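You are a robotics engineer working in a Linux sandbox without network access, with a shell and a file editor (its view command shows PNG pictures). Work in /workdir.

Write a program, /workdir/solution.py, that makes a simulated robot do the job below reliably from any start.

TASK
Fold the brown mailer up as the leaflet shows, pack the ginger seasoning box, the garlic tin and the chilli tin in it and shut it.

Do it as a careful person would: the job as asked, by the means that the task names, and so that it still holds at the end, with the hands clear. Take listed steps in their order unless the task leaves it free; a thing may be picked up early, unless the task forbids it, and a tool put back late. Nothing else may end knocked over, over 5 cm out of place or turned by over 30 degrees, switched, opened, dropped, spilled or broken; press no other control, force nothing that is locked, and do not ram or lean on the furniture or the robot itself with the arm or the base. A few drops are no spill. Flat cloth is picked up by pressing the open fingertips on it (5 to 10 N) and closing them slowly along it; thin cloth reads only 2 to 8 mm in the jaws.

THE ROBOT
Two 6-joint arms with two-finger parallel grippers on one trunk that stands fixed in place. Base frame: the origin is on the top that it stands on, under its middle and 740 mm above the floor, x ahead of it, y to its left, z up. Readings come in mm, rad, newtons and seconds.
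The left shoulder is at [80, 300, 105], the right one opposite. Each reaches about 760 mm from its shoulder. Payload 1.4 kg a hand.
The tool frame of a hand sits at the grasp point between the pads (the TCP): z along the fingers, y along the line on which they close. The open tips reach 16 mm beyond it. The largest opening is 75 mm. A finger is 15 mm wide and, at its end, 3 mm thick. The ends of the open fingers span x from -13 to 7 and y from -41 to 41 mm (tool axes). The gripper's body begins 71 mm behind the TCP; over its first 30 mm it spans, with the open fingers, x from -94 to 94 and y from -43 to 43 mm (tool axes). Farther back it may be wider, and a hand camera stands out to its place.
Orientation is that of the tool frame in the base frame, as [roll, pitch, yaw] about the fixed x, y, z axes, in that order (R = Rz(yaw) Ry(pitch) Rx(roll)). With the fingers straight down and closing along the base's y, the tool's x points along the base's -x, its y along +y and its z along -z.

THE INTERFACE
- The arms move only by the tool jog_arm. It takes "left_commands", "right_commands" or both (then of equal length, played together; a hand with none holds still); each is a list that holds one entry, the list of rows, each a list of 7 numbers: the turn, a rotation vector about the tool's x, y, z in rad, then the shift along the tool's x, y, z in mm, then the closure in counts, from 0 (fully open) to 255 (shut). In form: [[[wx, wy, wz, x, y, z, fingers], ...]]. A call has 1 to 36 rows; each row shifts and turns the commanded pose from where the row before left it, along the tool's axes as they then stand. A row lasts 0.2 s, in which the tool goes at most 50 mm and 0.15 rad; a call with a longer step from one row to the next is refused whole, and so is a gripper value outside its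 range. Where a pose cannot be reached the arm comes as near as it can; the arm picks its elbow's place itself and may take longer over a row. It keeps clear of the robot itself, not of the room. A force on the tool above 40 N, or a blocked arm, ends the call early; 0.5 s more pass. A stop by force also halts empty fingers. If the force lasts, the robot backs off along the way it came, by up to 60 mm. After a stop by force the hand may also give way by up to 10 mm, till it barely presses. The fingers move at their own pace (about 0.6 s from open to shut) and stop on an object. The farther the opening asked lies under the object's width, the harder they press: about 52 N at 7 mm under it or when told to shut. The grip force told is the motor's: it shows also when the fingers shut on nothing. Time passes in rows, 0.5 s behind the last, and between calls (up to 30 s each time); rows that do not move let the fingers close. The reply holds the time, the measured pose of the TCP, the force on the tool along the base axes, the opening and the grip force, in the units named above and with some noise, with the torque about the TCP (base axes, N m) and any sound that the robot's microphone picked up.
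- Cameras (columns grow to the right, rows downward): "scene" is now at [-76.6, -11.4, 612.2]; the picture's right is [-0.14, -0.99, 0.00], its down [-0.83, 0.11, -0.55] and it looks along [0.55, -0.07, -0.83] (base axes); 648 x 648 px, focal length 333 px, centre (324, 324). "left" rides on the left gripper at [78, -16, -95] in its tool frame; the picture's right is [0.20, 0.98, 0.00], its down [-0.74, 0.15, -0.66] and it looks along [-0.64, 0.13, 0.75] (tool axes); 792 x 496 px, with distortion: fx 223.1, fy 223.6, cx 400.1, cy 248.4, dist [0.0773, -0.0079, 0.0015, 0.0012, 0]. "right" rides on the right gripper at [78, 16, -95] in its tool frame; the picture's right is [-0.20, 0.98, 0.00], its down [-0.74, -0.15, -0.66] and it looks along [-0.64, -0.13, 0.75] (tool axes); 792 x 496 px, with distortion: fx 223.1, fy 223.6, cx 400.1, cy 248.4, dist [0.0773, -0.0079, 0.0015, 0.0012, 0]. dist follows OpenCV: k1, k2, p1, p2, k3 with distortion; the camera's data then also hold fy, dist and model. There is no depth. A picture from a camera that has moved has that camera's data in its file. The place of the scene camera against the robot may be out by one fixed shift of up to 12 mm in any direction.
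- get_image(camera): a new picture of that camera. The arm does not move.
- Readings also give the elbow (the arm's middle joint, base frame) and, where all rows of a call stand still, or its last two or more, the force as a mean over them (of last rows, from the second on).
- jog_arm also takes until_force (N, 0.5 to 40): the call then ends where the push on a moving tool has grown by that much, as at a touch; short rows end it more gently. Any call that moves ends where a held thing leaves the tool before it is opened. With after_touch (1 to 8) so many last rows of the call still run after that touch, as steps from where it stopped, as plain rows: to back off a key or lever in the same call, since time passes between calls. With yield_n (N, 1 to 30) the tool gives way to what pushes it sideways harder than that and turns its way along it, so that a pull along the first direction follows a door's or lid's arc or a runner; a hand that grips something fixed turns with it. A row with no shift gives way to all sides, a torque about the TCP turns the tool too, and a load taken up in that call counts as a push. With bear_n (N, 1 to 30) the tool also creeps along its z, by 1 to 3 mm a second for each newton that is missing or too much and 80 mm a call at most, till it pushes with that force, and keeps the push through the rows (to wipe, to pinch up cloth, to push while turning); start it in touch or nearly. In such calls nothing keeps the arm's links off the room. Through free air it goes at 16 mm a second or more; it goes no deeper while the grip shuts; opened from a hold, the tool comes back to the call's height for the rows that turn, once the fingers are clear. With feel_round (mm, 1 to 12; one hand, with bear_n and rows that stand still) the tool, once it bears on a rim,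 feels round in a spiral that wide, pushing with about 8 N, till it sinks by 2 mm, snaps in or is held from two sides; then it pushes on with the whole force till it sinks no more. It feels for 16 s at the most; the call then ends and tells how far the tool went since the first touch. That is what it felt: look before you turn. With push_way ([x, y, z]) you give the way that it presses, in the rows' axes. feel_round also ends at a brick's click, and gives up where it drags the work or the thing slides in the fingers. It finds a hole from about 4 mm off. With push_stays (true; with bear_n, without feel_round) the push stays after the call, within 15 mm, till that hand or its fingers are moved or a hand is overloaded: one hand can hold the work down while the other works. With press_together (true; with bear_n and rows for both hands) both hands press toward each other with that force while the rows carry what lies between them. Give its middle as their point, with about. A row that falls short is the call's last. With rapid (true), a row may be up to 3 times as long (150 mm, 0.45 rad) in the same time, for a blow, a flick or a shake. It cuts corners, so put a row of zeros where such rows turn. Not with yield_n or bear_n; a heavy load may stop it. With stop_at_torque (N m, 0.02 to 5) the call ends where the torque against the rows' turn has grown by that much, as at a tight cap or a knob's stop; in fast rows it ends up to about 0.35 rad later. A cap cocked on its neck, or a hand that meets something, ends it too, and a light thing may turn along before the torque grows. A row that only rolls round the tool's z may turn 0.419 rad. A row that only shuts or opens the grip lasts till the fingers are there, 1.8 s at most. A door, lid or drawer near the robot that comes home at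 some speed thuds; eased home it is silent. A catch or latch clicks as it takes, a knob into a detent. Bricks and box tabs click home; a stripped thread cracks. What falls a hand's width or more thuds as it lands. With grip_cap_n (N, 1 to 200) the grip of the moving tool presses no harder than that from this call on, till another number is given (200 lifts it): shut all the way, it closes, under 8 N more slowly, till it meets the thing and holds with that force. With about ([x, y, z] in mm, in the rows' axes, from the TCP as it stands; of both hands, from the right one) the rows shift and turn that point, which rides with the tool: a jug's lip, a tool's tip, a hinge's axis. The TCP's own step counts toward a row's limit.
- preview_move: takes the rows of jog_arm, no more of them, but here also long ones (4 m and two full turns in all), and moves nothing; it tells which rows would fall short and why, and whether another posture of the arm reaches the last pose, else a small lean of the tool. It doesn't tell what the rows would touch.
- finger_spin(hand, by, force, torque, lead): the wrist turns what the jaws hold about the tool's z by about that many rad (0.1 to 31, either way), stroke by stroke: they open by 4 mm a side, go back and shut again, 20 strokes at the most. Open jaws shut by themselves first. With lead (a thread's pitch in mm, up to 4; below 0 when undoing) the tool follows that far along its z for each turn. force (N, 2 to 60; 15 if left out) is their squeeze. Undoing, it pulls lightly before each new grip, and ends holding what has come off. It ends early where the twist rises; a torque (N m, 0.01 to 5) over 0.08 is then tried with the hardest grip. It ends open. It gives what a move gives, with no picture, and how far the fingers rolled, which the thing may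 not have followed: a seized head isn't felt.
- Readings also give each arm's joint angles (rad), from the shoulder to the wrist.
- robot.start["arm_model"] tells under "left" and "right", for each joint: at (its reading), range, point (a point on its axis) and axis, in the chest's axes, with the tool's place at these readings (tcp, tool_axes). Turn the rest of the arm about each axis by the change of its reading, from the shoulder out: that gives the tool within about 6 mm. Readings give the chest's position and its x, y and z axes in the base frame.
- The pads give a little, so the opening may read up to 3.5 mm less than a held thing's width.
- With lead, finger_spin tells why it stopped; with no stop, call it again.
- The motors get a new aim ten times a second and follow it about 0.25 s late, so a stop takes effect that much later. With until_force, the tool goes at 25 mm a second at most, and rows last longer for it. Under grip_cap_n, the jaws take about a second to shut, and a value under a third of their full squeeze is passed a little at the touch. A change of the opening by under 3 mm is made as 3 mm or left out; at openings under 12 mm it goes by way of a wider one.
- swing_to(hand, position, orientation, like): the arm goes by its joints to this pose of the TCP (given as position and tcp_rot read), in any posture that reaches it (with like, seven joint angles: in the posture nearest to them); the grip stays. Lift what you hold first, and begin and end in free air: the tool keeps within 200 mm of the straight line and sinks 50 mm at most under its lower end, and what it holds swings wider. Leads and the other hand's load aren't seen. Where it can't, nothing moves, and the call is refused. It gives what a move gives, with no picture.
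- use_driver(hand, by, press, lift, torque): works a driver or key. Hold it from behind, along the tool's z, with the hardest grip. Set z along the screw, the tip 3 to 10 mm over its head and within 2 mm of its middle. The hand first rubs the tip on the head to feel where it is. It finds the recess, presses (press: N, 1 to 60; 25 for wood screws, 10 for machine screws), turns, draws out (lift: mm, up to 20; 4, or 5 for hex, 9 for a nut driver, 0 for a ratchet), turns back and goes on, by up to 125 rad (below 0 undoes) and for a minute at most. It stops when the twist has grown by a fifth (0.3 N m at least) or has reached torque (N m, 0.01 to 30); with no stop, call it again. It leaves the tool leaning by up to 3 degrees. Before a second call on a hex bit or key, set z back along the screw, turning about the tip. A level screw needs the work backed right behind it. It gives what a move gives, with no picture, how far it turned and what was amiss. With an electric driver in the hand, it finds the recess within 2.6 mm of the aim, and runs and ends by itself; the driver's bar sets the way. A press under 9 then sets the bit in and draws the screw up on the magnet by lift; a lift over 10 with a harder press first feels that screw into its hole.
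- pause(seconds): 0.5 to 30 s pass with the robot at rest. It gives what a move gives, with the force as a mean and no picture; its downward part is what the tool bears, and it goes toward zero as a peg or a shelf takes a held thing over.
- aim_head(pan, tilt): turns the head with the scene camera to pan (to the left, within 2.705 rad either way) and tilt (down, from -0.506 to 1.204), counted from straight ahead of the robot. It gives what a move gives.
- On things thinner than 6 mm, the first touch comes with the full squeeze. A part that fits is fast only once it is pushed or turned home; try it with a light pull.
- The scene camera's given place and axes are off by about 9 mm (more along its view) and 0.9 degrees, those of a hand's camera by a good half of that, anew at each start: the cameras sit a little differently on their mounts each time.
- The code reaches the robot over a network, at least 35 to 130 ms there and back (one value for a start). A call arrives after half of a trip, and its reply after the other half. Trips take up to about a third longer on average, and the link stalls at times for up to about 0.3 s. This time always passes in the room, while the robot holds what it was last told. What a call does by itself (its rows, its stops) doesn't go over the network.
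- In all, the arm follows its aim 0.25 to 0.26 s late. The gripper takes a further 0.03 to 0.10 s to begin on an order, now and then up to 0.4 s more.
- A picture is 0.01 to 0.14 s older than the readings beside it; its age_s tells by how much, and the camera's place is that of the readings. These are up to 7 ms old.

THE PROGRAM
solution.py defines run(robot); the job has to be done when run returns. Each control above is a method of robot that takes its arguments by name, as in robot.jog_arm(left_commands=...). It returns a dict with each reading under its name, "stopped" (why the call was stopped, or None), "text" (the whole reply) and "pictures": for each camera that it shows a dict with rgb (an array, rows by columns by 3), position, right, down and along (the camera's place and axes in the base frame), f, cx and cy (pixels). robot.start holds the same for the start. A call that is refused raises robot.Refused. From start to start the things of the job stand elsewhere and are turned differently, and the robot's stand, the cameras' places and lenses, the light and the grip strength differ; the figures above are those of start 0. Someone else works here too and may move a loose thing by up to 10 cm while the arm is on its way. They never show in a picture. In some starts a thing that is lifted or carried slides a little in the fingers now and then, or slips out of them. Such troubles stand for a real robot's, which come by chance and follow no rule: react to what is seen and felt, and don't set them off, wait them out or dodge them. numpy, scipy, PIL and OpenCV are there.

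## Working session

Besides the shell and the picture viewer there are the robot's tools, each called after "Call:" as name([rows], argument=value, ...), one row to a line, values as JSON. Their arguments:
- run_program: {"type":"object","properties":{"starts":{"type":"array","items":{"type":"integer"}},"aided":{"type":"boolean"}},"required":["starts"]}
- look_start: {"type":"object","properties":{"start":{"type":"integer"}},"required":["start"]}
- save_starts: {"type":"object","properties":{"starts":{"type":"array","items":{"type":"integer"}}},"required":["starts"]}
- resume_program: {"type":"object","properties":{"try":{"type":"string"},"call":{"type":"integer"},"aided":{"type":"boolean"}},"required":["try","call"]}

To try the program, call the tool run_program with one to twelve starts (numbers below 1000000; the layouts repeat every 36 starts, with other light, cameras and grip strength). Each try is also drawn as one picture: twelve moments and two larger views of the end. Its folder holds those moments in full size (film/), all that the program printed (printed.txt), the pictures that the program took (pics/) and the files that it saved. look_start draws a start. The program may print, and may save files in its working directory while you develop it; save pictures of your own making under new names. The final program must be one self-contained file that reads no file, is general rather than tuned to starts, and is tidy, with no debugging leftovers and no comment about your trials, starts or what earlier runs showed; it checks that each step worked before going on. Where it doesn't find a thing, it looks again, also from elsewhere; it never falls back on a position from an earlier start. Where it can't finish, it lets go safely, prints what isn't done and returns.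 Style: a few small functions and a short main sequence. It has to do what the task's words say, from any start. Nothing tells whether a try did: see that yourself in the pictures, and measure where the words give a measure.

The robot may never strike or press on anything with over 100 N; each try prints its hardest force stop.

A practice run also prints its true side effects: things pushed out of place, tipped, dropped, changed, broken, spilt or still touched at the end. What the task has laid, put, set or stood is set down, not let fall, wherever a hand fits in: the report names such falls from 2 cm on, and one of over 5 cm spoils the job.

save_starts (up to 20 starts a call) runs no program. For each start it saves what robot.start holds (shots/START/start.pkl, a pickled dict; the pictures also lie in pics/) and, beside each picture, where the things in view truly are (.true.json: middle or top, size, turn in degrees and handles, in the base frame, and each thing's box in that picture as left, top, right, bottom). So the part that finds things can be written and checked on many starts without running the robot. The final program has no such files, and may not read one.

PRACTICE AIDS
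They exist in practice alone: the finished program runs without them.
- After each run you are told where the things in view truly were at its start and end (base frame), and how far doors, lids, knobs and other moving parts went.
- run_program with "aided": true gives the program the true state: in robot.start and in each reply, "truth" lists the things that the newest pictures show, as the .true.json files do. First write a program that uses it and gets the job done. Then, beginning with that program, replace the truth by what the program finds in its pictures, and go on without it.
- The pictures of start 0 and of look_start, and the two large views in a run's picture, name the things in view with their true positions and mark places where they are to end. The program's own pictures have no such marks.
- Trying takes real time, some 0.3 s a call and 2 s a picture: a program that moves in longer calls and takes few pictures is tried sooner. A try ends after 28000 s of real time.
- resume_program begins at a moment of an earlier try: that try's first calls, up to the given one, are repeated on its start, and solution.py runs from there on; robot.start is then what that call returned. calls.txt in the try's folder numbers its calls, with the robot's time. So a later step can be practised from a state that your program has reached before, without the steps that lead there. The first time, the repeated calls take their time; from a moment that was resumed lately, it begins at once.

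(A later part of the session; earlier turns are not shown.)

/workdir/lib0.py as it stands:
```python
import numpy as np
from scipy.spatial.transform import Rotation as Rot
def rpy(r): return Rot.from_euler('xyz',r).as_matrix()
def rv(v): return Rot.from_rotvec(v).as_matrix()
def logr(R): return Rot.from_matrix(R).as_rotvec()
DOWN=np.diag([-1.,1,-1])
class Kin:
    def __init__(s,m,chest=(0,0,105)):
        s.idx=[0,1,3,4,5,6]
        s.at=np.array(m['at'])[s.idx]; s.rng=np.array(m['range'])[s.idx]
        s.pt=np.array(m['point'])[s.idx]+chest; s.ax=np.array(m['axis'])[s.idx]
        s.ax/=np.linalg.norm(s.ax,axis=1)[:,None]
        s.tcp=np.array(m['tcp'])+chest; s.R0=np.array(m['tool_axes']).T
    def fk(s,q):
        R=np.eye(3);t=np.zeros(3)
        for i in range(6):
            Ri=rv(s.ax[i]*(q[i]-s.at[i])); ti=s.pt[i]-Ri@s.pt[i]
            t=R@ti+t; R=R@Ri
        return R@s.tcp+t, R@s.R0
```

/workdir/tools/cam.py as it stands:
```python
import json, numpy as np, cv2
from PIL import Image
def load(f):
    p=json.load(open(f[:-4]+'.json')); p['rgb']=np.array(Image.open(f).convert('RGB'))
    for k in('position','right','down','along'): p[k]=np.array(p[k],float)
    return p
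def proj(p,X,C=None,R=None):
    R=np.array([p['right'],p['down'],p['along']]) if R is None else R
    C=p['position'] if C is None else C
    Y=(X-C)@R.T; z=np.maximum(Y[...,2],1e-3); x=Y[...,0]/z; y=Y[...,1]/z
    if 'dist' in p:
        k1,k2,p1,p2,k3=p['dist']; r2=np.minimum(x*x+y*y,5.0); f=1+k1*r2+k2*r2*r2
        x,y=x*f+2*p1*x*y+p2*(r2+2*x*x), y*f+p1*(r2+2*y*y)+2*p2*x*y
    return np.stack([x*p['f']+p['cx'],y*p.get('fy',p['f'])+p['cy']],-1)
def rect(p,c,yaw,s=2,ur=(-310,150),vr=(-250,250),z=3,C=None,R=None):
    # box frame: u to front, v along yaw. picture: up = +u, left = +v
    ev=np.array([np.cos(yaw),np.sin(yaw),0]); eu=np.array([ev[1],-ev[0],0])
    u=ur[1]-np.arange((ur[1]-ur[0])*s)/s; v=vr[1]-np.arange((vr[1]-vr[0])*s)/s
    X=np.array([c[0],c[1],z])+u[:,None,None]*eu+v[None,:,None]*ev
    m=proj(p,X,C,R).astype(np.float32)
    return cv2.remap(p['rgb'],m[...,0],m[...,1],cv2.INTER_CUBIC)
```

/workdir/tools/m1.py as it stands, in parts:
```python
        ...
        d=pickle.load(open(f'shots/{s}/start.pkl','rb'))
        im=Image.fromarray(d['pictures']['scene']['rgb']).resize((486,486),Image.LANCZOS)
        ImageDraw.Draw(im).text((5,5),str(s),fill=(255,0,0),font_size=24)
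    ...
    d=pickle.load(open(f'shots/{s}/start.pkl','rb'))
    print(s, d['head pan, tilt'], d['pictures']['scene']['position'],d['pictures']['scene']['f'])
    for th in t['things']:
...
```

```bash
cd /workdir
cat > core.py <<'E'
import numpy as np
from scipy.spatial.transform import Rotation

X, Y, Z = np.eye(3)
HANDS = ('left', 'right')
SIDE = {'left': 1, 'right': -1}
Q_LOW = np.array([-2.58, -1.535, 0.035, -1.535, 0.035, -2.059])
Q_HIGH = np.array([3.01, 2.059, 3.054, 1.535, 3.106, 2.059])
WRIST = np.array([-44.0, 0.0, -166.3])
UPPER, FORE, FORE_BEND, LINK4 = 264.0, np.hypot(245, 60), np.arctan2(60, 245), 74.0


def vec(*a):
    return np.array(a, float)


def unit(v):
    return np.asarray(v, float) / np.linalg.norm(v)


def rot(v):
    return Rotation.from_rotvec(v).as_matrix()


def log(R):
    return Rotation.from_matrix(R).as_rotvec()


def rad(d):
    return np.radians(d)


def frame(z, x):
    """Tool axes with the fingers along z and the camera side toward x."""
    z = unit(z)
    y = unit(np.cross(z, x))
    return np.column_stack([np.cross(y, z), y, z])


def ik(hand, p, R):
    """Joint angles for a tool pose, and the least room to a limit (rad; below 0: out of reach)."""
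    w = p + R @ WRIST - vec(60, 300 * SIDE[hand], 105)
    yaw = np.arctan2(w[1], w[0])
    e = vec(np.cos(yaw), np.sin(yaw), 0)
    n = np.cross(Z, e)
    z = R[:, 2]
    pitch = np.arctan2(-z[2], z @ e)
    d = e * np.cos(pitch) - Z * np.sin(pitch)
    a, b = (w - LINK4 * d) @ e - 20, (w - LINK4 * d)[2]
    r = np.hypot(a, b)
    bend = np.arccos(np.clip((r * r - UPPER ** 2 - FORE ** 2) / (2 * UPPER * FORE), -1, 1))
    q2 = np.arctan2(a, b) - np.arctan2(FORE * np.sin(bend), UPPER + FORE * np.cos(bend))
    q3 = bend + FORE_BEND
    q4 = (pitch - (q2 + q3 - np.pi / 2) + np.pi) % (2 * np.pi) - np.pi
    swing = np.arcsin(np.clip(z @ n, -1, 1))
    x0 = np.cross(n, d)
    roll = np.arctan2(R[:, 0] @ np.cross(z, x0), R[:, 0] @ x0)
    s = -SIDE[hand]
    q = vec(s * yaw, q2, q3, q4, np.pi / 2 - s * swing, s * roll)
    return q, min((q - Q_LOW).min(), (Q_HIGH - q).min(), (UPPER + FORE - r) / 50)


def fk(hand, q):
    """Tool pose for joint angles, with the places of elbow, wrist pitch joint and wrist middle."""
    s = -SIDE[hand]
    R = rot(Z * s * q[0])
    shoulder = vec(60, 300 * SIDE[hand], 105) + R @ X * 20
    R = R @ rot(Y * q[1])
    elbow = shoulder + R @ Z * UPPER
    R = R @ rot(Y * (q[2] - np.pi / 2))
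    pitch = elbow + R @ vec(245, 0, 60)
    R = R @ rot(Y * q[3])
    wrist = pitch + R @ X * LINK4
    R = R @ rot(-Z * s * (q[4] - np.pi / 2)) @ rot(X * s * q[5]) @ rot(Y * np.pi / 2)
    return wrist - R @ WRIST, R, (elbow, pitch, wrist)
E
python3 -c "
import pickle
from core import *
from lib0 import Kin
np.set_printoptions(precision=3,suppress=True,linewidth=200)
d=pickle.load(open('shots/0/start.pkl','rb'))
rs=np.random.RandomState(0)
for h in HANDS:
    k=Kin(d['arm_model'][h])
    for i in range(3):
        q=vec(0,.5,1.5,.5,1.57,0)+rs.uniform(-.6,.6,6)
        p,R=k.fk(q); p2,R2,_=fk(h,q)
        print(h,p2-p,log(R2@R.T),ik(h,p,R)[0]-q)
"
```

```text
left [ 0.02  -0.007 -0.067] [-0.  0. -0.] [ 0. -0.  0.  0.  0.  0.]
left [ 0.016 -0.011 -0.073] [-0.  0. -0.] [-0. -0.  0.  0.  0.  0.]
left [ 0.011 -0.014 -0.066] [-0.  0. -0.] [ 0. -0.  0. -0.  0.  0.]
right [-0.006  0.014 -0.055] [0. 0. 0.] [-0. -0.  0.  0.  0.  0.]
right [ 0.017  0.063 -0.059] [0. 0. 0.] [-0. -0. -0.  0.  0.  0.]
right [-0.012  0.064 -0.053] [0. 0. 0.] [-0. -0. -0.  0.  0.  0.]
```

```bash
cd /workdir; cat > dev.py <<'E'
"""Development helpers (experiments with the truth)."""
import os, time, json
from core import *
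np.set_printoptions(precision=1,suppress=True,linewidth=220)
START=int(os.getcwd().split('start')[-1].split('_')[0]) if 'start' in os.getcwd() else -1
def pose(r,h): return np.array(r[h+'_position'],float), Rotation.from_euler('xyz',r[h+'_tcp_rot']).as_matrix()
def tilt(az,t,cam):
    """fingers lean by t deg from straight down toward azimuth az; camera side toward azimuth cam (or a vector)"""
    z=vec(np.cos(rad(az))*np.sin(rad(t)),np.sin(rad(az))*np.sin(rad(t)),-np.cos(rad(t)))
    if np.isscalar(cam):
        R=frame(-Z,vec(np.cos(rad(cam)),np.sin(rad(cam)),0))
        return rot(unit(np.cross(-Z,z)+1e-12)*rad(t))@R
    return frame(z,cam)
class Bot:
    def __init__(s,robot):
        s.robot=robot; s.r=robot.start; s.cmd={h:pose(s.r,h) for h in HANDS}
        s.g={h:int(round(np.clip(255*(1-s.r[h+'_finger_gap']/75),0,255))) for h in HANDS}
        s.g={h:255 if g>245 else 0 if g<5 else g for h,g in s.g.items()}
        s.n=0; s.t0=time.time(); s.truth={}
        s.note(s.r)
    def note(s,r):
        for t in r.get('truth') or []: s.truth[t['name'].replace('brown mailer ','')]=t
    def ang(s):
        t={x['name'].replace('brown mailer ',''):x for x in s.r.get('truth') or []}
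        short=lambda n:''.join(w[0] for w in n.split()).upper() if n!='lid' else 'lid'
        b=t.get('brown mailer')
        return (f"box {b['centre']} {b['yaw']} t{b['tilt']} " if b else '')+' '.join(f"{short(n)}={x['now']:.0f}" for n,x in sorted(t.items()) if 'now' in x and abs(x['now'])>0.9)
    def go(s,left=None,right=None,v=30,w=0.13,tag='',hold=0,**kw):
        """each hand: list of (p,R[,grip]) waypoints; None entries hold"""
        plan={h:([x] if isinstance(x,tuple) else list(x)) for h,x in(('left',left),('right',right)) if x is not None}
        N=max(len(x) for x in plan.values()); rows={h:[] for h in plan}
        for k in range(N):
            seg={}; n=1
            for h,x in plan.items():
                p0,R0=s.cmd[h]; wp=x[k] if k<len(x) and x[k] is not None else (p0,R0)
                p,R=(p0 if wp[0] is None else np.array(wp[0],float)),(R0 if wp[1] is None else wp[1])
                if len(wp)>2:
                    if wp[2]!=s.g[h]: n=max(n,3 if abs(wp[2]-s.g[h])>100 else 1)
                    s.g[h]=wp[2]
                q,m=ik(h,p,R)
                if m<0: print('   !! limit',h,p,np.degrees(q),round(m,2))
                seg[h]=(p-p0,log(R0.T@R),R0); s.cmd[h]=(p,R)
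                n=max(n,int(np.ceil(max(np.linalg.norm(seg[h][0])/v,np.linalg.norm(seg[h][1])/w)-1e-6)))
            for h,(d,a,R) in seg.items():
                for i in range(n):
                    rows[h].append([*map(float,a/n),*map(float,R.T@d/n),int(s.g[h])]); R=R@rot(a/n)
        for h in rows: rows[h]+=[[0,0,0,0,0,0,int(s.g[h])]]*hold
        for i in range(0,len(rows[h]),36):
            s.r=s.robot.jog_arm(**{h+'_commands':[rows[h][i:i+36]] for h in rows},**kw); s.n+=1
            extra=[l for l in s.r['text'].split('\n') if not l.startswith(('clock','left_','right_','chest','head pan')) and 'joints allow' not in l]
            if extra: print('   TEXT',extra)
            if s.r['stopped']:
                for h in rows: s.cmd[h]=pose(s.r,h)
                break
        s.note(s.r); s.rep(tag,list(plan)); return s.r
    def rep(s,tag='',hands=HANDS):
        o=f"#{s.n} {s.r['clock']:.0f}s {tag}"
        for h in hands:
            p,R=pose(s.r,h); o+=f" {h[0].upper()}{p} e{p-s.cmd[h][0]} {np.degrees(np.linalg.norm(log(R@s.cmd[h][1].T))):.0f}d F{np.array(s.r[h+'_wrist_force']).round()} g{s.r[h+'_finger_gap']:.0f}"
        print(o,'|',s.ang())
    def pic(s,*cams):
        for c in cams:
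            s.r=s.robot.get_image(camera=c); s.n+=1; s.note(s.r)
        return s.r['pictures'][c]
    def head(s,pan,tilt): s.r=s.robot.aim_head(pan=pan,tilt=tilt); s.n+=1
    def wait(s,t): s.r=s.robot.pause(seconds=t); s.n+=1; s.rep('wait',[])
    def swing(s,h,p,R):
        s.r=s.robot.swing_to(hand=h,position=list(map(float,p)),orientation=list(map(float,Rotation.from_matrix(R).as_euler('xyz')))); s.n+=1
        s.cmd[h]=(np.array(p,float),R); s.rep('swing',[h])
    def box(s):
        b=s.truth['brown mailer']; a=rad(b['yaw']); v=vec(np.cos(a),np.sin(a),0); u=np.cross(v,Z)
        return vec(*b['centre'][:2],0),np.column_stack([u,v,Z])
E
cat > solution.py <<'E'
import sys; sys.path.insert(0,'/workdir')
from dev import *
def measure(b):
    b.head(0,0.55)
    b.go(right=[((330,-250,400),frame((1,0.3,-0.5),-Z))])
    for g in (0,255):
        for x in ([-Z,unit(X-Z),X,unit(X+Z)] if g==0 else [X,-Z,unit(-X-Z),-X]):
            R=frame((0,1,0),x)
            b.go(right=[(vec(130,-70,480)-R@vec(-44,0,-166)+vec(0,-50,0),R,g)])
            b.pic('scene'); 
            json.dump([x.tolist() for x in pose(b.r,'right')],open(f'pose{b.n:03d}.json','w'))
def drag(b):
    b.head(0,1.1); b.pic('scene')
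    c,B=b.box()
    R=tilt(0,0,217)
    b.go(right=[(c+Z*100,R),(c+Z*30,R)])
    for z in (22,19,16,13,10,7):
        b.go(right=[(c+Z*z,R)],hold=2)
    b.pic('right')
    b.go(right=[(c+vec(0,-30,7),R)],v=15)
    b.go(right=[(c+vec(0,-30,7),tilt(0,0,180))],v=15,w=0.08)
    b.go(right=[(vec(250,-20,7),tilt(0,0,180))],v=15)
    b.pic('scene')
    b.go(right=[(vec(200,-20,7),tilt(0,0,180))],v=15)
    b.go(right=[(vec(200,-150,7),tilt(0,0,180))],v=15)
    b.pic('scene')
    b.go(right=[(vec(200,-250,7),tilt(0,0,180))],v=15)
    b.pic('scene')
def run(robot):
    b=Bot(robot)
    {0:measure,21:drag}[START](b)
    print('real',time.time()-b.t0)
E
```

```text
(no output)
```

Call:
run_program(starts=[0,21], aided=true)

```text
start 0: the program crashed; ended at 7 s after 4 calls; force stops 0; side effects: none; picture: runs/005_start0/film.png
truly, at the start (base frame, mm): brown mailer middle [301.0, -265.0, 2.0], turned 104.0 degrees; ginger seasoning box middle [303.0, 116.0, 17.0], turned 104.0 degrees; brown mailer inside top [298.0, -266.0, 3.0], turned 104.0 degrees; garlic tin middle [216.0, 94.0, 17.0], turned 104.0 degrees; chilli tin middle [128.0, 72.0, 17.0], turned 104.0 degrees; brown mailer front wall middle [387.0, -243.0, 2.0], turned to 0.0 degrees (shut 90.0, open 0.0); brown mailer left front ear middle [415.0, -360.0, 2.0], turned to -0.0 degrees (shut 90.0, open 0.0); brown mailer left outer wall middle [333.0, -391.0, 2.0], turned to -0.0 degrees (shut 90.0, open 0.0); brown mailer left wall top middle [342.0, -425.0, 2.0], turned to 0.0 degrees (shut 90.0, open 0.0); brown mailer left inner wall middle [350.0, -458.0, 2.0], turned to 0.0 degrees (shut 90.0, open 0.0); brown mailer right front ear middle [356.0, -127.0, 2.0], turned to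 -0.0 degrees (shut 90.0, open 0.0); brown mailer back wall middle [216.0, -286.0, 2.0], turned to -0.0 degrees (shut 90.0, open 0.0); brown mailer left back ear middle [247.0, -402.0, 2.0], turned to 0.0 degrees (shut 90.0, open 0.0); brown mailer right outer wall middle [270.0, -139.0, 2.0], turned to -0.0 degrees (shut 90.0, open 0.0); brown mailer right wall top middle [261.0, -105.0, 2.0], turned to 0.0 degrees (shut 90.0, open 0.0); brown mailer right back ear middle [188.0, -169.0, 2.0], turned to 0.0 degrees (shut 90.0, open 0.0)
truly, at the end (base frame, mm): brown mailer middle [301.0, -265.0, 2.0], turned 104.0 degrees; ginger seasoning box middle [303.0, 116.0, 17.0], turned 104.0 degrees; brown mailer inside top [298.0, -266.0, 3.0], turned 104.0 degrees; garlic tin middle [216.0, 94.0, 17.0], turned 104.0 degrees; chilli tin middle [128.0, 72.0, 17.0], turned 104.0 degrees; white prep board middle [216.0, 94.0, 4.0], turned 104.0 degrees; brown mailer right inner wall middle [253.0, -72.0, 2.0], turned to 0.0 degrees (shut 90.0, open 0.0); brown mailer right wall top middle [261.0, -105.0, 2.0], turned to 0.0 degrees (shut 90.0, open 0.0); brown mailer right front ear middle [356.0, -127.0, 2.0], turned to -0.0 degrees (shut 90.0, open 0.0)
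truly, parts that move: brown mailer front wall turns from 90 (shut) to 0 (open) degrees: 0 at the start, 0 to 0 on the way, 0 at the end; brown mailer left front ear turns from 90 (shut) to 0 (open) degrees: -0 at the start, -0 to -0 on the way, -0 at the end; brown mailer left outer wall turns from 90 (shut) to 0 (open) degrees: -0 at the start, -0 to -0 on the way, -0 at the end; brown mailer left wall top turns from 90 (shut) to 0 (open) degrees: 0 at the start, 0 to 0 on the way, 0 at the end; brown mailer left inner wall turns from 90 (shut) to 0 (open) degrees: 0 at the start, 0 to 0 on the way, 0 at the end; brown mailer right front ear turns from 90 (shut) to 0 (open) degrees: -0 at the start, -0 to -0 on the way, -0 at the end; brown mailer back wall turns from 90 (shut) to 0 (open) degrees: -0 at the start, -0 to -0 on the way, -0 at the end; brown mailer left back ear turns from 90 (shut) to 0 (open) degrees: 0 at the start, 0 to 0 on the way, 0 at the end
#2 4s  R[ 327.9 -252.   393.1] e[-2.1 -2.  -6.9] 2d F[ 0. -0. -2.] g75 | box [301.0, -265.0, 2.0] 104.0 t0 
#3 7s  R[130.6  45.4 428. ] e[ 0.6 -0.6 -8. ] 2d F[ 0. -0. -0.] g75 | box [301.0, -265.0, 2.0] 104.0 t0 
Traceback (most recent call last):
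  File "solution.py", line 31, in run
    {0:measure,21:drag}[START](b)
    ~~~~~~~~~~~~~~~~~~~~~~~~~~^^^
  File "solution.py", line 11, in measure
    json.dump([x.tolist() for x in pose(b.r,'right')],open(f'pose{b.n:03d}.json','w'))
                                   ~~~~^^^^^^^^^^^^^
  File "/workdir/dev.py", line 6, in pose
    def pose(r,h): return np.array(r[h+'_position'],float), Rotation.from_euler('xyz',r[h+'_tcp_rot']).as_matrix()
                                   ~^^^^^^^^^^^^^^^
KeyError: 'right_position'

start 21: the program ran to its end; ended at 24 s after 19 calls; force stops 3, the hardest at 40 N; side effects: kit box is still touched; picture: runs/005_start21/film.png
truly, at the start (base frame, mm): brown mailer middle [212.0, 38.0, 2.0], turned 127.0 degrees; ginger seasoning box middle [291.0, 302.0, 17.0], turned 28.0 degrees; brown mailer inside top [209.0, 35.0, 3.0], turned 127.0 degrees; garlic tin middle [249.0, 382.0, 17.0], turned 28.0 degrees; chilli tin middle [207.0, 462.0, 17.0], turned 28.0 degrees; white prep board middle [249.0, 382.0, 4.0], turned 28.0 degrees; brown mailer left inner wall middle [332.0, -122.0, 2.0], turned to 0.0 degrees (shut 90.0, open 0.0); brown mailer right front ear middle [209.0, 186.0, 2.0], turned to -0.0 degrees (shut 90.0, open 0.0); brown mailer left wall top middle [311.0, -94.0, 2.0], turned to 0.0 degrees (shut 90.0, open 0.0); brown mailer front wall middle [282.0, 90.0, 2.0], turned to 0.0 degrees (shut 90.0, open 0.0); brown mailer left outer wall middle [290.0, -66.0, 2.0], turned to -0.0 degrees (shut 90.0, open 0.0); brown mailer left back ear middle [215.0, -110.0, 2.0], turned to 0.0 degrees (shut 90.0, open 0.0); brown mailer left front ear middle [354.0, -6.0, 2.0], turned to -0.0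 degrees (shut 90.0, open 0.0); brown mailer left lid wing middle [139.0, -156.0, 2.0], turned to 0.0 degrees (shut 90.0, open 0.0); brown mailer right outer wall middle [134.0, 141.0, 2.0], turned to -0.0 degrees (shut 90.0, open 0.0); brown mailer right wall top middle [113.0, 169.0, 2.0], turned to 0.0 degrees (shut 90.0, open 0.0)
truly, at the end (base frame, mm): brown mailer middle [213.0, -101.0, 2.0], turned 118.0 degrees; ginger seasoning box middle [291.0, 302.0, 17.0], turned 28.0 degrees; brown mailer inside top [209.0, -103.0, 3.0], turned 118.0 degrees; garlic tin middle [249.0, 382.0, 17.0], turned 28.0 degrees; brown mailer left outer wall middle [275.0, -215.0, 2.0], turned to 0.6 degrees (shut 90.0, open 0.0); brown mailer back wall middle [135.0, -143.0, 2.0], turned to 0.0 degrees (shut 90.0, open 0.0); brown mailer front wall middle [290.0, -59.0, 2.0], turned to 0.2 degrees (shut 90.0, open 0.0); brown mailer left back ear middle [194.0, -248.0, 2.0], turned to 0.5 degrees (shut 90.0, open 0.0); brown mailer left front ear middle [346.0, -165.0, 2.0], turned to 0.4 degrees (shut 90.0, open 0.0); brown mailer left wall top middle [291.0, -246.0, 2.0], turned to 0.1 degrees (shut 90.0, open 0.0); brown mailer left inner wall middle [308.0, -276.0, 3.0], turned to 0.0 degrees (shut 90.0, open 0.0); brown mailer right outer wall middle [151.0, 13.0, 2.0], turned to 0.3 degrees (shut 90.0, open 0.0); brown mailer lid middle [59.0, -184.0, 2.0], turned to -0.0 degrees (shut 90.0, open 0.0); brown mailer left lid wing middle [112.0, -281.0, 2.0], turned to 0.3 degrees (shut 90.0, open 0.0); brown mailer right back ear middle [79.0, -37.0, 2.0], turned to 0.5 degrees (shut 90.0, open 0.0); brown mailer right front ear middle [232.0, 46.0, 2.0], turned to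 0.3 degrees (shut 90.0, open 0.0)
truly, parts that move: brown mailer left inner wall turns from 90 (shut) to 0 (open) degrees: 0 at the start, 0 to 0 on the way, 0 at the end; brown mailer right front ear turns from 90 (shut) to 0 (open) degrees: -0 at the start, -0 to 0.6 on the way, 0.3 at the end; brown mailer left wall top turns from 90 (shut) to 0 (open) degrees: 0 at the start, 0 to 0.1 on the way, 0.1 at the end; brown mailer front wall turns from 90 (shut) to 0 (open) degrees: 0 at the start, 0 to 0.4 on the way, 0.2 at the end; brown mailer left outer wall turns from 90 (shut) to 0 (open) degrees: -0 at the start, -0 to 0.8 on the way, 0.6 at the end; brown mailer left back ear turns from 90 (shut) to 0 (open) degrees: 0 at the start, 0 to 0.5 on the way, 0.5 at the end; brown mailer left front ear turns from 90 (shut) to 0 (open) degrees: -0 at the start, -0 to 0.4 on the way, 0.4 at the end; brown mailer left lid wing turns from 90 (shut) to 0 (open) degrees: 0 at the start, 0 to 0.3 on the way, 0.3 at the end
#3 5s  R[208.2  33.1  32.6] e[-3.8 -4.9  2.6] 1d F[0. 0. 1.] g75 | box [212.0, 38.0, 2.0] 127.0 t0 
#4 6s  R[208.7  35.3  24. ] e[-3.3 -2.7  2. ] 1d F[1. 1. 6.] g75 | box [212.0, 38.0, 2.0] 127.0 t0 
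#5 8s  R[208.4  35.2  23.1] e[-3.6 -2.8  4.1] 1d F[1. 1. 8.] g75 | box [212.0, 38.0, 2.0] 127.0 t0 
#6 9s  R[207.9  35.5  22.4] e[-4.1 -2.5  6.4] 1d F[ 1. -2. 12.] g75 | box [212.0, 38.0, 2.0] 127.0 t0 
#7 10s  R[207.4  35.2  21.9] e[-4.6 -2.8  8.9] 1d F[ 3.  0. 19.] g75 | box [212.0, 38.0, 2.0] 127.0 t0 
#8 11s  R[207.4  35.1  21.4] e[-4.6 -2.9 11.4] 1d F[ 2.  1. 21.] g75 | box [212.0, 38.0, 2.0] 127.0 t0 
#9 12s  R[206.4  33.8  20. ] e[-5.6 -4.2 13. ] 2d F[ 2. -1. 25.] g75 | box [212.0, 38.0, 2.0] 127.0 t0 
#11 13s  R[209.3  27.6  20.3] e[-2.7 19.6 13.3] 5d F[-3.  8. 28.] g74 | box [212.0, 38.0, 2.0] 127.0 t0 
#12 16s  R[226.7  32.   19.5] e[14.7 24.  12.5] 7d F[ 5.  4. 28.] g74 | box [212.0, 37.0, 2.0] 127.0 t0 
   TEXT ['stops so far: 1, the hardest at 40 N', 'stopped in row 4 (right hand): the force on the tool passed its limit at 40 N (the readings are from after the stop); the commanded pose is now the measured one']
#13 17s  R[240.4  28.1  29.5] e[0. 0. 0.] 0d F[ 2.  1. 10.] g75 | box [215.0, 32.0, 2.0] 126.0 t0 
   TEXT ['stops so far: 1, the hardest at 40 N']
#15 19s  R[229.2  21.8  20.1] e[29.2 41.8 13.1] 12d F[ 7.  6. 34.] g74 | box [215.0, 32.0, 2.0] 126.0 t0 
   TEXT ['stops so far: 2, the hardest at 40 N', 'stopped in row 6 (right hand): the force on the tool passed its limit at 40 N (the readings are from after the stop); the commanded pose is now the measured one']
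#16 21s  R[230.2  -8.2  29.8] e[0. 0. 0.] 0d F[-1. -3. 18.] g75 | box [211.0, 5.0, 2.0] 124.0 t0 
   TEXT ['stops so far: 3, the hardest at 40 N', 'stopped in row 15 (right hand): the force on the tool passed its limit at 40 N (the readings are from after the stop); the commanded pose is now the measured one']
#18 24s  R[ 231.9 -142.5   28.8] e[0. 0. 0.] 0d F[-0. -3. 20.] g75 | box [213.0, -101.0, 2.0] 118.0 t0 
real 45.26349401473999
```

```bash
cd /workdir; ls runs; cat runs/*6_start21/printed.txt runs/*5_start0/printed.txt
```

```text
003_start31
004_start21
005_start0
005_start21
#2 4s  R[ 327.9 -252.   393.1] e[-2.1 -2.  -6.9] 2d F[ 0. -0. -2.] g75 | box [301.0, -265.0, 2.0] 104.0 t0 
#3 7s  R[130.6  45.4 428. ] e[ 0.6 -0.6 -8. ] 2d F[ 0. -0. -0.] g75 | box [301.0, -265.0, 2.0] 104.0 t0 
Traceback (most recent call last):
  File "solution.py", line 31, in run
    {0:measure,21:drag}[START](b)
    ~~~~~~~~~~~~~~~~~~~~~~~~~~^^^
  File "solution.py", line 11, in measure
    json.dump([x.tolist() for x in pose(b.r,'right')],open(f'pose{b.n:03d}.json','w'))
                                   ~~~~^^^^^^^^^^^^^
  File "/workdir/dev.py", line 6, in pose
    def pose(r,h): return np.array(r[h+'_position'],float), Rotation.from_euler('xyz',r[h+'_tcp_rot']).as_matrix()
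                                   ~^^^^^^^^^^^^^^^
KeyError: 'right_position'cat: 'runs/*6_start21/printed.txt': No such file or directory
```

```bash
cd /workdir; python3 - <<'E'
s=open('dev.py').read()
s=s.replace("""            s.r=s.robot.get_image(camera=c); s.n+=1; s.note(s.r)
        return s.r['pictures'][c]""","""            r=s.robot.get_image(camera=c); s.n+=1; s.note(r); s.r['truth']=r.get('truth')
            json.dump({h:[x.tolist() for x in pose(s.r,h)] for h in HANDS}|{'truth':r.get('truth'),'q':{h:s.r[h+'_joint angles'] for h in HANDS},'gap':{h:s.r[h+'_finger_gap'] for h in HANDS}},open(f'pose{s.n:03d}.json','w'))
        return r['pictures'][c]""")
s=s.replace("'joints allow' not in l]","'joints allow' not in l and 'stops so far' not in l]")
s=s.replace("""    def head(s""","""    def touch(s,h,d=-Z,far=30,f=2.5,back=0):
        s.go(**{h:[(s.cmd[h][0]+d*far,None)]},v=2,until_force=f,tag='touch')
        return pose(s.r,h)[0]
    def head(s""")
open('dev.py','w').write(s)
E
cat > solution.py <<'E'
import sys; sys.path.insert(0,'/workdir')
from dev import *
def measure(b):
    b.head(0,0.55)
    b.go(right=[((330,-250,400),frame((1,0.3,-0.5),-Z))])
    for g in (0,255):
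        for x in ([-Z,unit(X-Z),X,unit(-X-Z),-X] if g==0 else [-X,-Z,X]):
            R=frame((0,1,0),x)
            b.go(right=[(vec(130,-70,480)-R@vec(-44,0,-166)+vec(0,-50,0),R,g)])
            b.pic('scene')
def lift(b):
    b.head(0,1.1); b.pic('scene')
    c,B=b.box(); P=lambda u,v,z:c+B@vec(u,v,z); A=37
    Rr=tilt(70,35,250); Rl=tilt(A+180,25,A+90)
    b.go(right=[(P(-20,-30,100),Rr,255),(P(-20,-30,35),Rr)],left=[(P(135,50,100),Rl,255),(P(135,50,30),Rl)])
    p=b.touch('right'); b.go(right=[(p-Z*3,Rr)])
    p=b.touch('left'); tip=vec(0,0,16); z0=p[2]
    T=lambda u,z:(P(u,50,z+z0)+B@vec(7,0,0),Rl)
    b.go(left=[T(130,0.5)]); b.pic('left')
    for u in (122,118,114): b.go(left=[T(u,0.5)])
    b.pic('left')
    for a in (8,16,24,32):
        b.go(left=[T(56.5+58*np.cos(rad(a)),58*np.sin(rad(a)))],v=4)
    b.pic('left')
    b.go(left=[T(135,30)]); b.wait(2)
    b.go(left=[T(135,4)]); b.pic('left')
    for u in (100,80,70):
        b.go(left=[T(u,4)],v=8)
    b.go(left=[T(135,4)]); b.wait(2)
    for u in (75,62,50,40,30):
        b.go(left=[T(100,30),T(u,30)],v=12); b.go(left=[T(110,30)],v=12); b.wait(1)
    b.pic('scene')
def run(robot):
    b=Bot(robot)
    {0:measure,21:lift}[START](b)
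    print('real',time.time()-b.t0)
E
```

```text
(no output)
```

Call:
run_program(starts=[0,21], aided=true)

```text
start 0: the program ran to its end; ended at 26 s after 18 calls; force stops 0; side effects: none; picture: runs/006_start0/film.png
truly, at the start (base frame, mm): brown mailer middle [301.0, -265.0, 2.0], turned 104.0 degrees; ginger seasoning box middle [303.0, 116.0, 17.0], turned 104.0 degrees; brown mailer inside top [298.0, -266.0, 3.0], turned 104.0 degrees; garlic tin middle [216.0, 94.0, 17.0], turned 104.0 degrees; chilli tin middle [128.0, 72.0, 17.0], turned 104.0 degrees; brown mailer front wall middle [387.0, -243.0, 2.0], turned to 0.0 degrees (shut 90.0, open 0.0); brown mailer left front ear middle [415.0, -360.0, 2.0], turned to -0.0 degrees (shut 90.0, open 0.0); brown mailer left outer wall middle [333.0, -391.0, 2.0], turned to -0.0 degrees (shut 90.0, open 0.0); brown mailer left wall top middle [342.0, -425.0, 2.0], turned to 0.0 degrees (shut 90.0, open 0.0); brown mailer left inner wall middle [350.0, -458.0, 2.0], turned to 0.0 degrees (shut 90.0, open 0.0); brown mailer right front ear middle [356.0, -127.0, 2.0], turned to -0.0 degrees (shut 90.0, open 0.0); brown mailer back wall middle [216.0, -286.0, 2.0], turned to -0.0 degrees (shut 90.0, open 0.0); brown mailer left back ear middle [247.0, -402.0, 2.0], turned to 0.0 degrees (shut 90.0, open 0.0); brown mailer right outer wall middle [270.0, -139.0, 2.0], turned to -0.0 degrees (shut 90.0, open 0.0); brown mailer right wall top middle [261.0, -105.0, 2.0], turned to 0.0 degrees (shut 90.0, open 0.0); brown mailer right back ear middle [188.0, -169.0, 2.0], turned to 0.0 degrees (shut 90.0, open 0.0)
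truly, at the end (base frame, mm): brown mailer middle [301.0, -265.0, 2.0], turned 104.0 degrees; ginger seasoning box middle [303.0, 116.0, 17.0], turned 104.0 degrees; brown mailer inside top [298.0, -266.0, 3.0], turned 104.0 degrees; garlic tin middle [216.0, 94.0, 17.0], turned 104.0 degrees; chilli tin middle [128.0, 72.0, 17.0], turned 104.0 degrees; white prep board middle [216.0, 94.0, 4.0], turned 104.0 degrees; brown mailer right inner wall middle [253.0, -72.0, 2.0], turned to 0.0 degrees (shut 90.0, open 0.0); brown mailer right wall top middle [261.0, -105.0, 2.0], turned to 0.0 degrees (shut 90.0, open 0.0); brown mailer right front ear middle [356.0, -127.0, 2.0], turned to -0.0 degrees (shut 90.0, open 0.0)
truly, parts that move: brown mailer front wall turns from 90 (shut) to 0 (open) degrees: 0 at the start, 0 to 0 on the way, 0 at the end; brown mailer left front ear turns from 90 (shut) to 0 (open) degrees: -0 at the start, -0 to -0 on the way, -0 at the end; brown mailer left outer wall turns from 90 (shut) to 0 (open) degrees: -0 at the start, -0 to -0 on the way, -0 at the end; brown mailer left wall top turns from 90 (shut) to 0 (open) degrees: 0 at the start, 0 to 0 on the way, 0 at the end; brown mailer left inner wall turns from 90 (shut) to 0 (open) degrees: 0 at the start, 0 to 0 on the way, 0 at the end; brown mailer right front ear turns from 90 (shut) to 0 (open) degrees: -0 at the start, -0 to -0 on the way, -0 at the end; brown mailer back wall turns from 90 (shut) to 0 (open) degrees: -0 at the start, -0 to -0 on the way, -0 at the end; brown mailer left back ear turns from 90 (shut) to 0 (open) degrees: 0 at the start, 0 to 0 on the way, 0 at the end
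#2 4s  R[ 328.2 -251.9  393.1] e[-1.8 -1.9 -6.9] 2d F[ 1. -0. -0.] g75 | box [301.0, -265.0, 2.0] 104.0 t0 
#3 7s  R[130.5  45.4 427.7] e[ 0.5 -0.6 -8.3] 2d F[-0. -0. -1.] g75 | box [301.0, -265.0, 2.0] 104.0 t0 
#5 9s  R[159.7  45.5 444.4] e[-1.4 -0.5 -4.5] 2d F[-0.  1.  1.] g75 | box [301.0, -265.0, 2.0] 104.0 t0 
#7 11s  R[173.6  45.5 476.1] e[-0.4 -0.5 -3.9] 2d F[-1. -0. -1.] g75 | box [301.0, -265.0, 2.0] 104.0 t0 
#9 16s  R[100.4  46.2 443.1] e[ 1.5  0.2 -5.8] 2d F[1. 0. 1.] g75 | box [301.0, -265.0, 2.0] 104.0 t0 
#11 18s  R[ 84.8  45.4 475.8] e[-1.2 -0.6 -4.2] 1d F[1. 1. 1.] g75 | box [301.0, -265.0, 2.0] 104.0 t0 
#13 19s  R[ 84.3  45.6 477.1] e[-1.7 -0.4 -2.9] 1d F[ 1. -0. -0.] g0 | box [301.0, -265.0, 2.0] 104.0 t0 
#15 23s  R[127.   45.4 432.8] e[-3.  -0.6 -3.2] 2d F[0. 1. 1.] g0 | box [301.0, -265.0, 2.0] 104.0 t0 
#17 26s  R[175.2  45.1 474.1] e[ 1.2 -0.9 -5.9] 2d F[0. 2. 2.] g0 | box [301.0, -265.0, 2.0] 104.0 t0 
real 48.533990144729614

start 21: the program ran to its end; ended at 55 s after 42 calls; force stops 0; side effects: kit box is still touched; picture: runs/006_start21/film.png
truly, at the start (base frame, mm): brown mailer middle [212.0, 38.0, 2.0], turned 127.0 degrees; ginger seasoning box middle [291.0, 302.0, 17.0], turned 28.0 degrees; brown mailer inside top [209.0, 35.0, 3.0], turned 127.0 degrees; garlic tin middle [249.0, 382.0, 17.0], turned 28.0 degrees; chilli tin middle [207.0, 462.0, 17.0], turned 28.0 degrees; white prep board middle [249.0, 382.0, 4.0], turned 28.0 degrees; brown mailer left inner wall middle [332.0, -122.0, 2.0], turned to 0.0 degrees (shut 90.0, open 0.0); brown mailer right front ear middle [209.0, 186.0, 2.0], turned to -0.0 degrees (shut 90.0, open 0.0); brown mailer left wall top middle [311.0, -94.0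, 2.0], turned to 0.0 degrees (shut 90.0, open 0.0); brown mailer front wall middle [282.0, 90.0, 2.0], turned to 0.0 degrees (shut 90.0, open 0.0); brown mailer left outer wall middle [290.0, -66.0, 2.0], turned to -0.0 degrees (shut 90.0, open 0.0); brown mailer left back ear middle [215.0, -110.0, 2.0], turned to 0.0 degrees (shut 90.0, open 0.0); brown mailer left front ear middle [354.0, -6.0, 2.0], turned to -0.0 degrees (shut 90.0, open 0.0); brown mailer left lid wing middle [139.0, -156.0, 2.0], turned to 0.0 degrees (shut 90.0, open 0.0); brown mailer right outer wall middle [134.0, 141.0, 2.0], turned to -0.0 degrees (shut 90.0, open 0.0); brown mailer right wall top middle [113.0, 169.0, 2.0], turned to 0.0 degrees (shut 90.0, open 0.0)
truly, at the end (base frame, mm): brown mailer middle [213.0, 39.0, 2.0], turned 128.0 degrees; ginger seasoning box middle [291.0, 302.0, 17.0], turned 28.0 degrees; brown mailer inside top [210.0, 37.0, 3.0], turned 128.0 degrees; garlic tin middle [249.0, 382.0, 17.0], turned 28.0 degrees; chilli tin middle [207.0, 462.0, 17.0], turned 28.0 degrees; brown mailer front wall middle [282.0, 93.0, 2.0], turned to 0.0 degrees (shut 90.0, open 0.0); brown mailer back wall middle [143.0, -15.0, 2.0], turned to 0.0 degrees (shut 90.0, open 0.0); brown mailer right front ear middle [208.0, 187.0, 2.0], turned to 0.1 degrees (shut 90.0, open 0.0); brown mailer left outer wall middle [292.0, -64.0, 2.0], turned to 0.0 degrees (shut 90.0, open 0.0); brown mailer left back ear middle [217.0, -109.0, 2.0], turned to 0.0 degrees (shut 90.0, open 0.0); brown mailer left wall top middle [313.0, -92.0, 2.0], turned to -0.0 degrees (shut 90.0, open 0.0); brown mailer left front ear middle [355.0, -3.0, 2.0], turned to 0.0 degrees (shut 90.0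, open 0.0); brown mailer right outer wall middle [133.0, 142.0, 2.0], turned to 0.0 degrees (shut 90.0, open 0.0); brown mailer lid middle [74.0, -67.0, 2.0], turned to -0.0 degrees (shut 90.0, open 0.0); brown mailer right back ear middle [71.0, 81.0, 2.0], turned to 0.0 degrees (shut 90.0, open 0.0); brown mailer right wall top middle [112.0, 170.0, 2.0], turned to -0.0 degrees (shut 90.0, open 0.0)
truly, parts that move: brown mailer left inner wall turns from 90 (shut) to 0 (open) degrees: 0 at the start, 0 to 0 on the way, -0 at the end; brown mailer right front ear turns from 90 (shut) to 0 (open) degrees: -0 at the start, -0 to 0.1 on the way, 0.1 at the end; brown mailer left wall top turns from 90 (shut) to 0 (open) degrees: 0 at the start, 0 to 0 on the way, -0 at the end; brown mailer front wall turns from 90 (shut) to 0 (open) degrees: 0 at the start, 0 to 0 on the way, 0 at the end; brown mailer left outer wall turns from 90 (shut) to 0 (open) degrees: -0 at the start, -0 to -0 on the way, 0 at the end; brown mailer left back ear turns from 90 (shut) to 0 (open) degrees: 0 at the start, 0 to 0 on the way, 0 at the end; brown mailer left front ear turns from 90 (shut) to 0 (open) degrees: -0 at the start, -0 to -0 on the way, 0 at the end; brown mailer left lid wing turns from 90 (shut) to 0 (open) degrees: 0 at the start, 0 to 0 on the way, 0 at the end
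 e[ 9.6  6.2 -0.5] 3d F[ 8.  4. 10.] g0 | box [213.0, 40.0, 2.0] 127.0 t0 
#13 15s  L[281.4 151.5  20.7] e[ 2.9  0.8 -3.2] 1d F[ 1.  0. -1.] g0 | box [213.0, 40.0, 2.0] 127.0 t0 
#14 16s  L[280.2 151.   29.5] e[ 3.1  1.3 -2.3] 1d F[ 1.  0. -2.] g0 | box [213.0, 40.0, 2.0] 127.0 t0 
#15 18s  L[278.  148.6  37. ] e[ 3.1  0.6 -2.4] 1d F[ 1.  1. -1.] g0 | box [213.0, 40.0, 2.0] 127.0 t0 
#16 19s  L[274.6 147.9  44.2] e[ 2.7  2.2 -2.3] 1d F[ 0.  0. -1.] g0 | box [213.0, 40.0, 2.0] 127.0 t0 
#18 20s  L[296.9 161.9  44.1] e[ 1.6 -1.5 -1.7] 1d F[-2.  1. -0.] g0 | box [214.0, 40.0, 2.0] 127.0 t0 
#19 22s wait | box [214.0, 40.0, 2.0] 127.0 t0 
#20 23s  L[293.8 164.5  23.8] e[-1.5  1.1  4. ] 1d F[-0. -1.  1.] g0 | box [214.0, 40.0, 2.0] 127.0 t0 
#22 25s  L[268.9 145.3  19.3] e[ 1.5  3.  -0.5] 1d F[2. 1. 1.] g0 | box [213.0, 40.0, 2.0] 127.0 t0 
#23 26s  L[256.1 135.4  19.2] e[ 4.7  5.1 -0.6] 2d F[5. 1. 5.] g0 | box [213.0, 39.0, 2.0] 127.0 t0 
#24 27s  L[248.5 129.6  19.3] e[ 5.1  5.3 -0.5] 2d F[5. 1. 6.] g0 | box [212.0, 39.0, 2.0] 128.0 t0 
#25 28s  L[297.6 160.1  18.5] e[ 2.3 -3.3 -1.3] 1d F[-2.  0. -1.] g0 | box [213.0, 39.0, 2.0] 128.0 t0 
#26 31s wait | box [213.0, 39.0, 2.0] 128.0 t0 
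#27 32s  L[248.2 129.6  45.2] e[ 0.8  2.3 -0.6] 1d F[ 2. -0. -0.] g0 | box [213.0, 39.0, 2.0] 128.0 t0 
#28 34s  L[276.5 145.8  45.4] e[ 1.2 -2.5 -0.4] 1d F[-2.  0.  0.] g0 | box [213.0, 39.0, 2.0] 128.0 t0 
#29 35s wait | box [213.0, 39.0, 2.0] 128.0 t0 
#30 37s  L[238.1 122.8  45.6] e[ 1.1  3.3 -0.2] 1d F[ 2. -1.  0.] g0 | box [213.0, 39.0, 2.0] 128.0 t0 
#31 38s  L[276.2 146.8  46. ] e[ 0.9 -1.5  0.2] 1d F[-2.  1. -1.] g0 | box [213.0, 39.0, 2.0] 128.0 t0 
#32 40s wait | box [213.0, 39.0, 2.0] 128.0 t0 
#33 42s  L[228.6 114.8  45.9] e[1.2 2.6 0.1] 1d F[ 3. -2. -1.] g0 | box [213.0, 39.0, 2.0] 128.0 t0 
#34 43s  L[277.1 144.9  46.9] e[ 1.8 -3.4  1.1] 1d F[-2.  0. -2.] g0 | box [213.0, 39.0, 2.0] 128.0 t0 
#35 45s wait | box [213.0, 39.0, 2.0] 128.0 t0 
#36 46s  L[220.7 109.3  46. ] e[1.3 3.1 0.2] 1d F[ 1. -2. -0.] g0 | box [213.0, 39.0, 2.0] 128.0 t0 
#37 48s  L[275.3 145.   45.9] e[-0.  -3.3  0.1] 1d F[-3.  0.  0.] g0 | box [213.0, 39.0, 2.0] 128.0 t0 
#38 50s wait | box [213.0, 39.0, 2.0] 128.0 t0 
#39 52s  L[211.7 102.4  44. ] e[ 0.2  2.2 -1.8] 1d F[ 2. -0. -1.] g0 | box [213.0, 39.0, 2.0] 128.0 t0 
#40 54s  L[275.6 145.9  47.1] e[ 0.3 -2.4  1.3] 1d F[-2.  1.  0.] g0 | box [213.0, 39.0, 2.0] 128.0 t0 
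#41 55s wait | box [213.0, 39.0, 2.0] 128.0 t0 
real 119.79622483253479
```

```bash
cd /workdir; ls runs; head -20 runs/006_start21/printed.txt
```

```text
003_start31
004_start21
005_start0
005_start21
006_start0
006_start21
#3 5s  L[286.6 161.7  32.9] e[-3.1  2.5  2.9] 1d F[ 1. -0.  1.] g0 R[210.2  -3.   33.5] e[-3.9 -5.  -1.5] 2d F[-0. -0.  1.] g0 | box [212.0, 38.0, 2.0] 127.0 t0 
   TEXT ["stopped in row 10 (right hand): the force on the tool changed by as much as was asked; the commanded pose now lies on the row's line, as far along as the tool got"]
#4 8s touch R[211.9   2.1  20.2] e[0. 0. 0.] 0d F[0. 1. 2.] g0 | box [213.0, 39.0, 2.0] 127.0 t0 
#5 8s  R[212.4   2.3  19.5] e[0.5 0.2 2.3] 0d F[-1. -1.  6.] g0 | box [213.0, 39.0, 2.0] 127.0 t0 
   TEXT ["stopped in row 11 (left hand): the force on the tool changed by as much as was asked; the commanded pose now lies on the row's line, as far along as the tool got"]
#6 11s touch L[288.4 160.9  15.8] e[0. 0. 0.] 0d F[-0.  0.  1.] g0 | box [213.0, 40.0, 2.0] 127.0 t0 
#7 12s  L[291.7 160.   16.2] e[ 0.4 -0.4 -0.1] 1d F[-1. -0. -0.] g0 | box [213.0, 40.0, 2.0] 127.0 t0 
#9 13s  L[289.2 158.1  16.1] e[ 4.3  2.5 -0.2] 1d F[4. 2. 4.] g0 | box [213.0, 40.0, 2.0] 127.0 t0 
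#10 14s  L[288.7 157.4  15.8] e[ 7.   4.2 -0.5] 2d F[7. 3. 8.] g0 | box [213.0, 40.0, 2.0] 127.0 t0 
#11 14s  L[288.1 157.   15.8] e[ 9.6  6.2 -0.5] 3d F[ 8.  4. 10.] g0 | box [213.0, 40.0, 2.0] 127.0 t0 
#13 15s  L[281.4 151.5  20.7] e[ 2.9  0.8 -3.2] 1d F[ 1.  0. -1.] g0 | box [213.0, 40.0, 2.0] 127.0 t0 
#14 16s  L[280.2 151.   29.5] e[ 3.1  1.3 -2.3] 1d F[ 1.  0. -2.] g0 | box [213.0, 40.0, 2.0] 127.0 t0 
#15 18s  L[278.  148.6  37. ] e[ 3.1  0.6 -2.4] 1d F[ 1.  1. -1.] g0 | box [213.0, 40.0, 2.0] 127.0 t0 
#16 19s  L[274.6 147.9  44.2] e[ 2.7  2.2 -2.3] 1d F[ 0.  0. -1.] g0 | box [213.0, 40.0, 2.0] 127.0 t0 
#18 20s  L[296.9 161.9  44.1] e[ 1.6 -1.5 -1.7] 1d F[-2.  1. -0.] g0 | box [214.0, 40.0, 2.0] 127.0 t0 
#19 22s wait | box [214.0, 40.0, 2.0] 127.0 t0 
#20 23s  L[293.8 164.5  23.8] e[-1.5  1.1  4. ] 1d F[-0. -1.  1.] g0 | box [214.0, 40.0, 2.0] 127.0 t0 
#22 25s  L[268.9 145.3  19.3] e[ 1.5  3.  -0.5] 1d F[2. 1. 1.] g0 | box [213.0, 40.0, 2.0] 127.0 t0 
#23 26s  L[256.1 135.4  19.2] e[ 4.7  5.1 -0.6] 2d F[5. 1. 5.] g0 | box [213.0, 39.0, 2.0] 127.0 t0 
#24 27s  L[248.5 129.6  19.3] e[ 5.1  5.3 -0.5] 2d F[5. 1. 6.] g0 | box [212.0, 39.0, 2.0] 128.0 t0 
```

```bash
cd /workdir; cat > tools/side.py <<'E'
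import sys; sys.path.insert(0,'tools')
from cam import *
from PIL import ImageDraw
import glob
out=[]
for f in sorted(glob.glob('runs/006_start0/pics/0[01][1-9]_scene.png')+glob.glob('runs/006_start0/pics/010_scene.png')):
    n=int(f.split('/')[-1][:3]); p=load(f)
    P=json.load(open(f'runs/006_start0/pose{n:03d}.json'))['right']; t=np.array(P[0]);R=np.array(P[1])
    # virtual plane through the roll axis, facing the camera
    o=t+R@np.array([-22,0,0]); z=R[:,2]; view=o-80*z-p['position']; a=np.cross(z,view); a/=np.linalg.norm(a)
    s=2; zz=-200+np.arange(240*s)/s; aa=-120+np.arange(240*s)/s
    Xw=o+zz[None,:,None]*z+aa[:,None,None]*a
    m=proj(p,Xw).astype(np.float32); im=cv2.remap(p['rgb'],m[...,0],m[...,1],cv2.INTER_CUBIC)
    im=Image.fromarray((255*(im/255.)**0.6).astype(np.uint8)); d=ImageDraw.Draw(im)
    for k in range(0,480,40): d.line([(k,0),(k,6)],fill=(255,0,0)); d.line([(0,k),(6,k)],fill=(255,0,0))
    d.ellipse([397,237,403,243],outline=(255,0,0))
    d.text((10,10),f'{n} down={np.round(R.T@a,2)}',fill=(255,0,0),font_size=16)
    out.append(np.array(im))
Image.fromarray(np.vstack([np.hstack(out[:4]),np.hstack(out[4:8])])).save('out/a.png')
E
python3 tools/side.py; cd runs/006_start21/pics; python3 -c "
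from PIL import Image
ims=[Image.open(f).crop((250,120,550,330)).resize((600,420),Image.LANCZOS) for f in ['008_left.png','012_left.png','017_left.png']]
M=Image.new('RGB',(1800,420))
for i,m in enumerate(ims): M.paste(m,(600*i,0))
M.save('/workdir/out/b.png')"
```

```text
Traceback (most recent call last):
  File "/workdir/tools/side.py", line 8, in <module>
    P=json.load(open(f'runs/006_start0/pose{n:03d}.json'))['right']; t=np.array(P[0]);R=np.array(P[1])
                ~~~~^^^^^^^^^^^^^^^^^^^^^^^^^^^^^^^^^^^^^
FileNotFoundError: [Errno 2] No such file or directory: 'runs/006_start0/pose005.json'
Traceback (most recent call last):
  File "<string>", line 3, in <module>
    ims=[Image.open(f).crop((250,120,550,330)).resize((600,420),Image.LANCZOS) for f in ['008_left.png','012_left.png','017_left.png']]
         ~~~~~~~~~~^^^
FileNotFoundError: [Errno 2] No such file or directory: '008_left.png'
```

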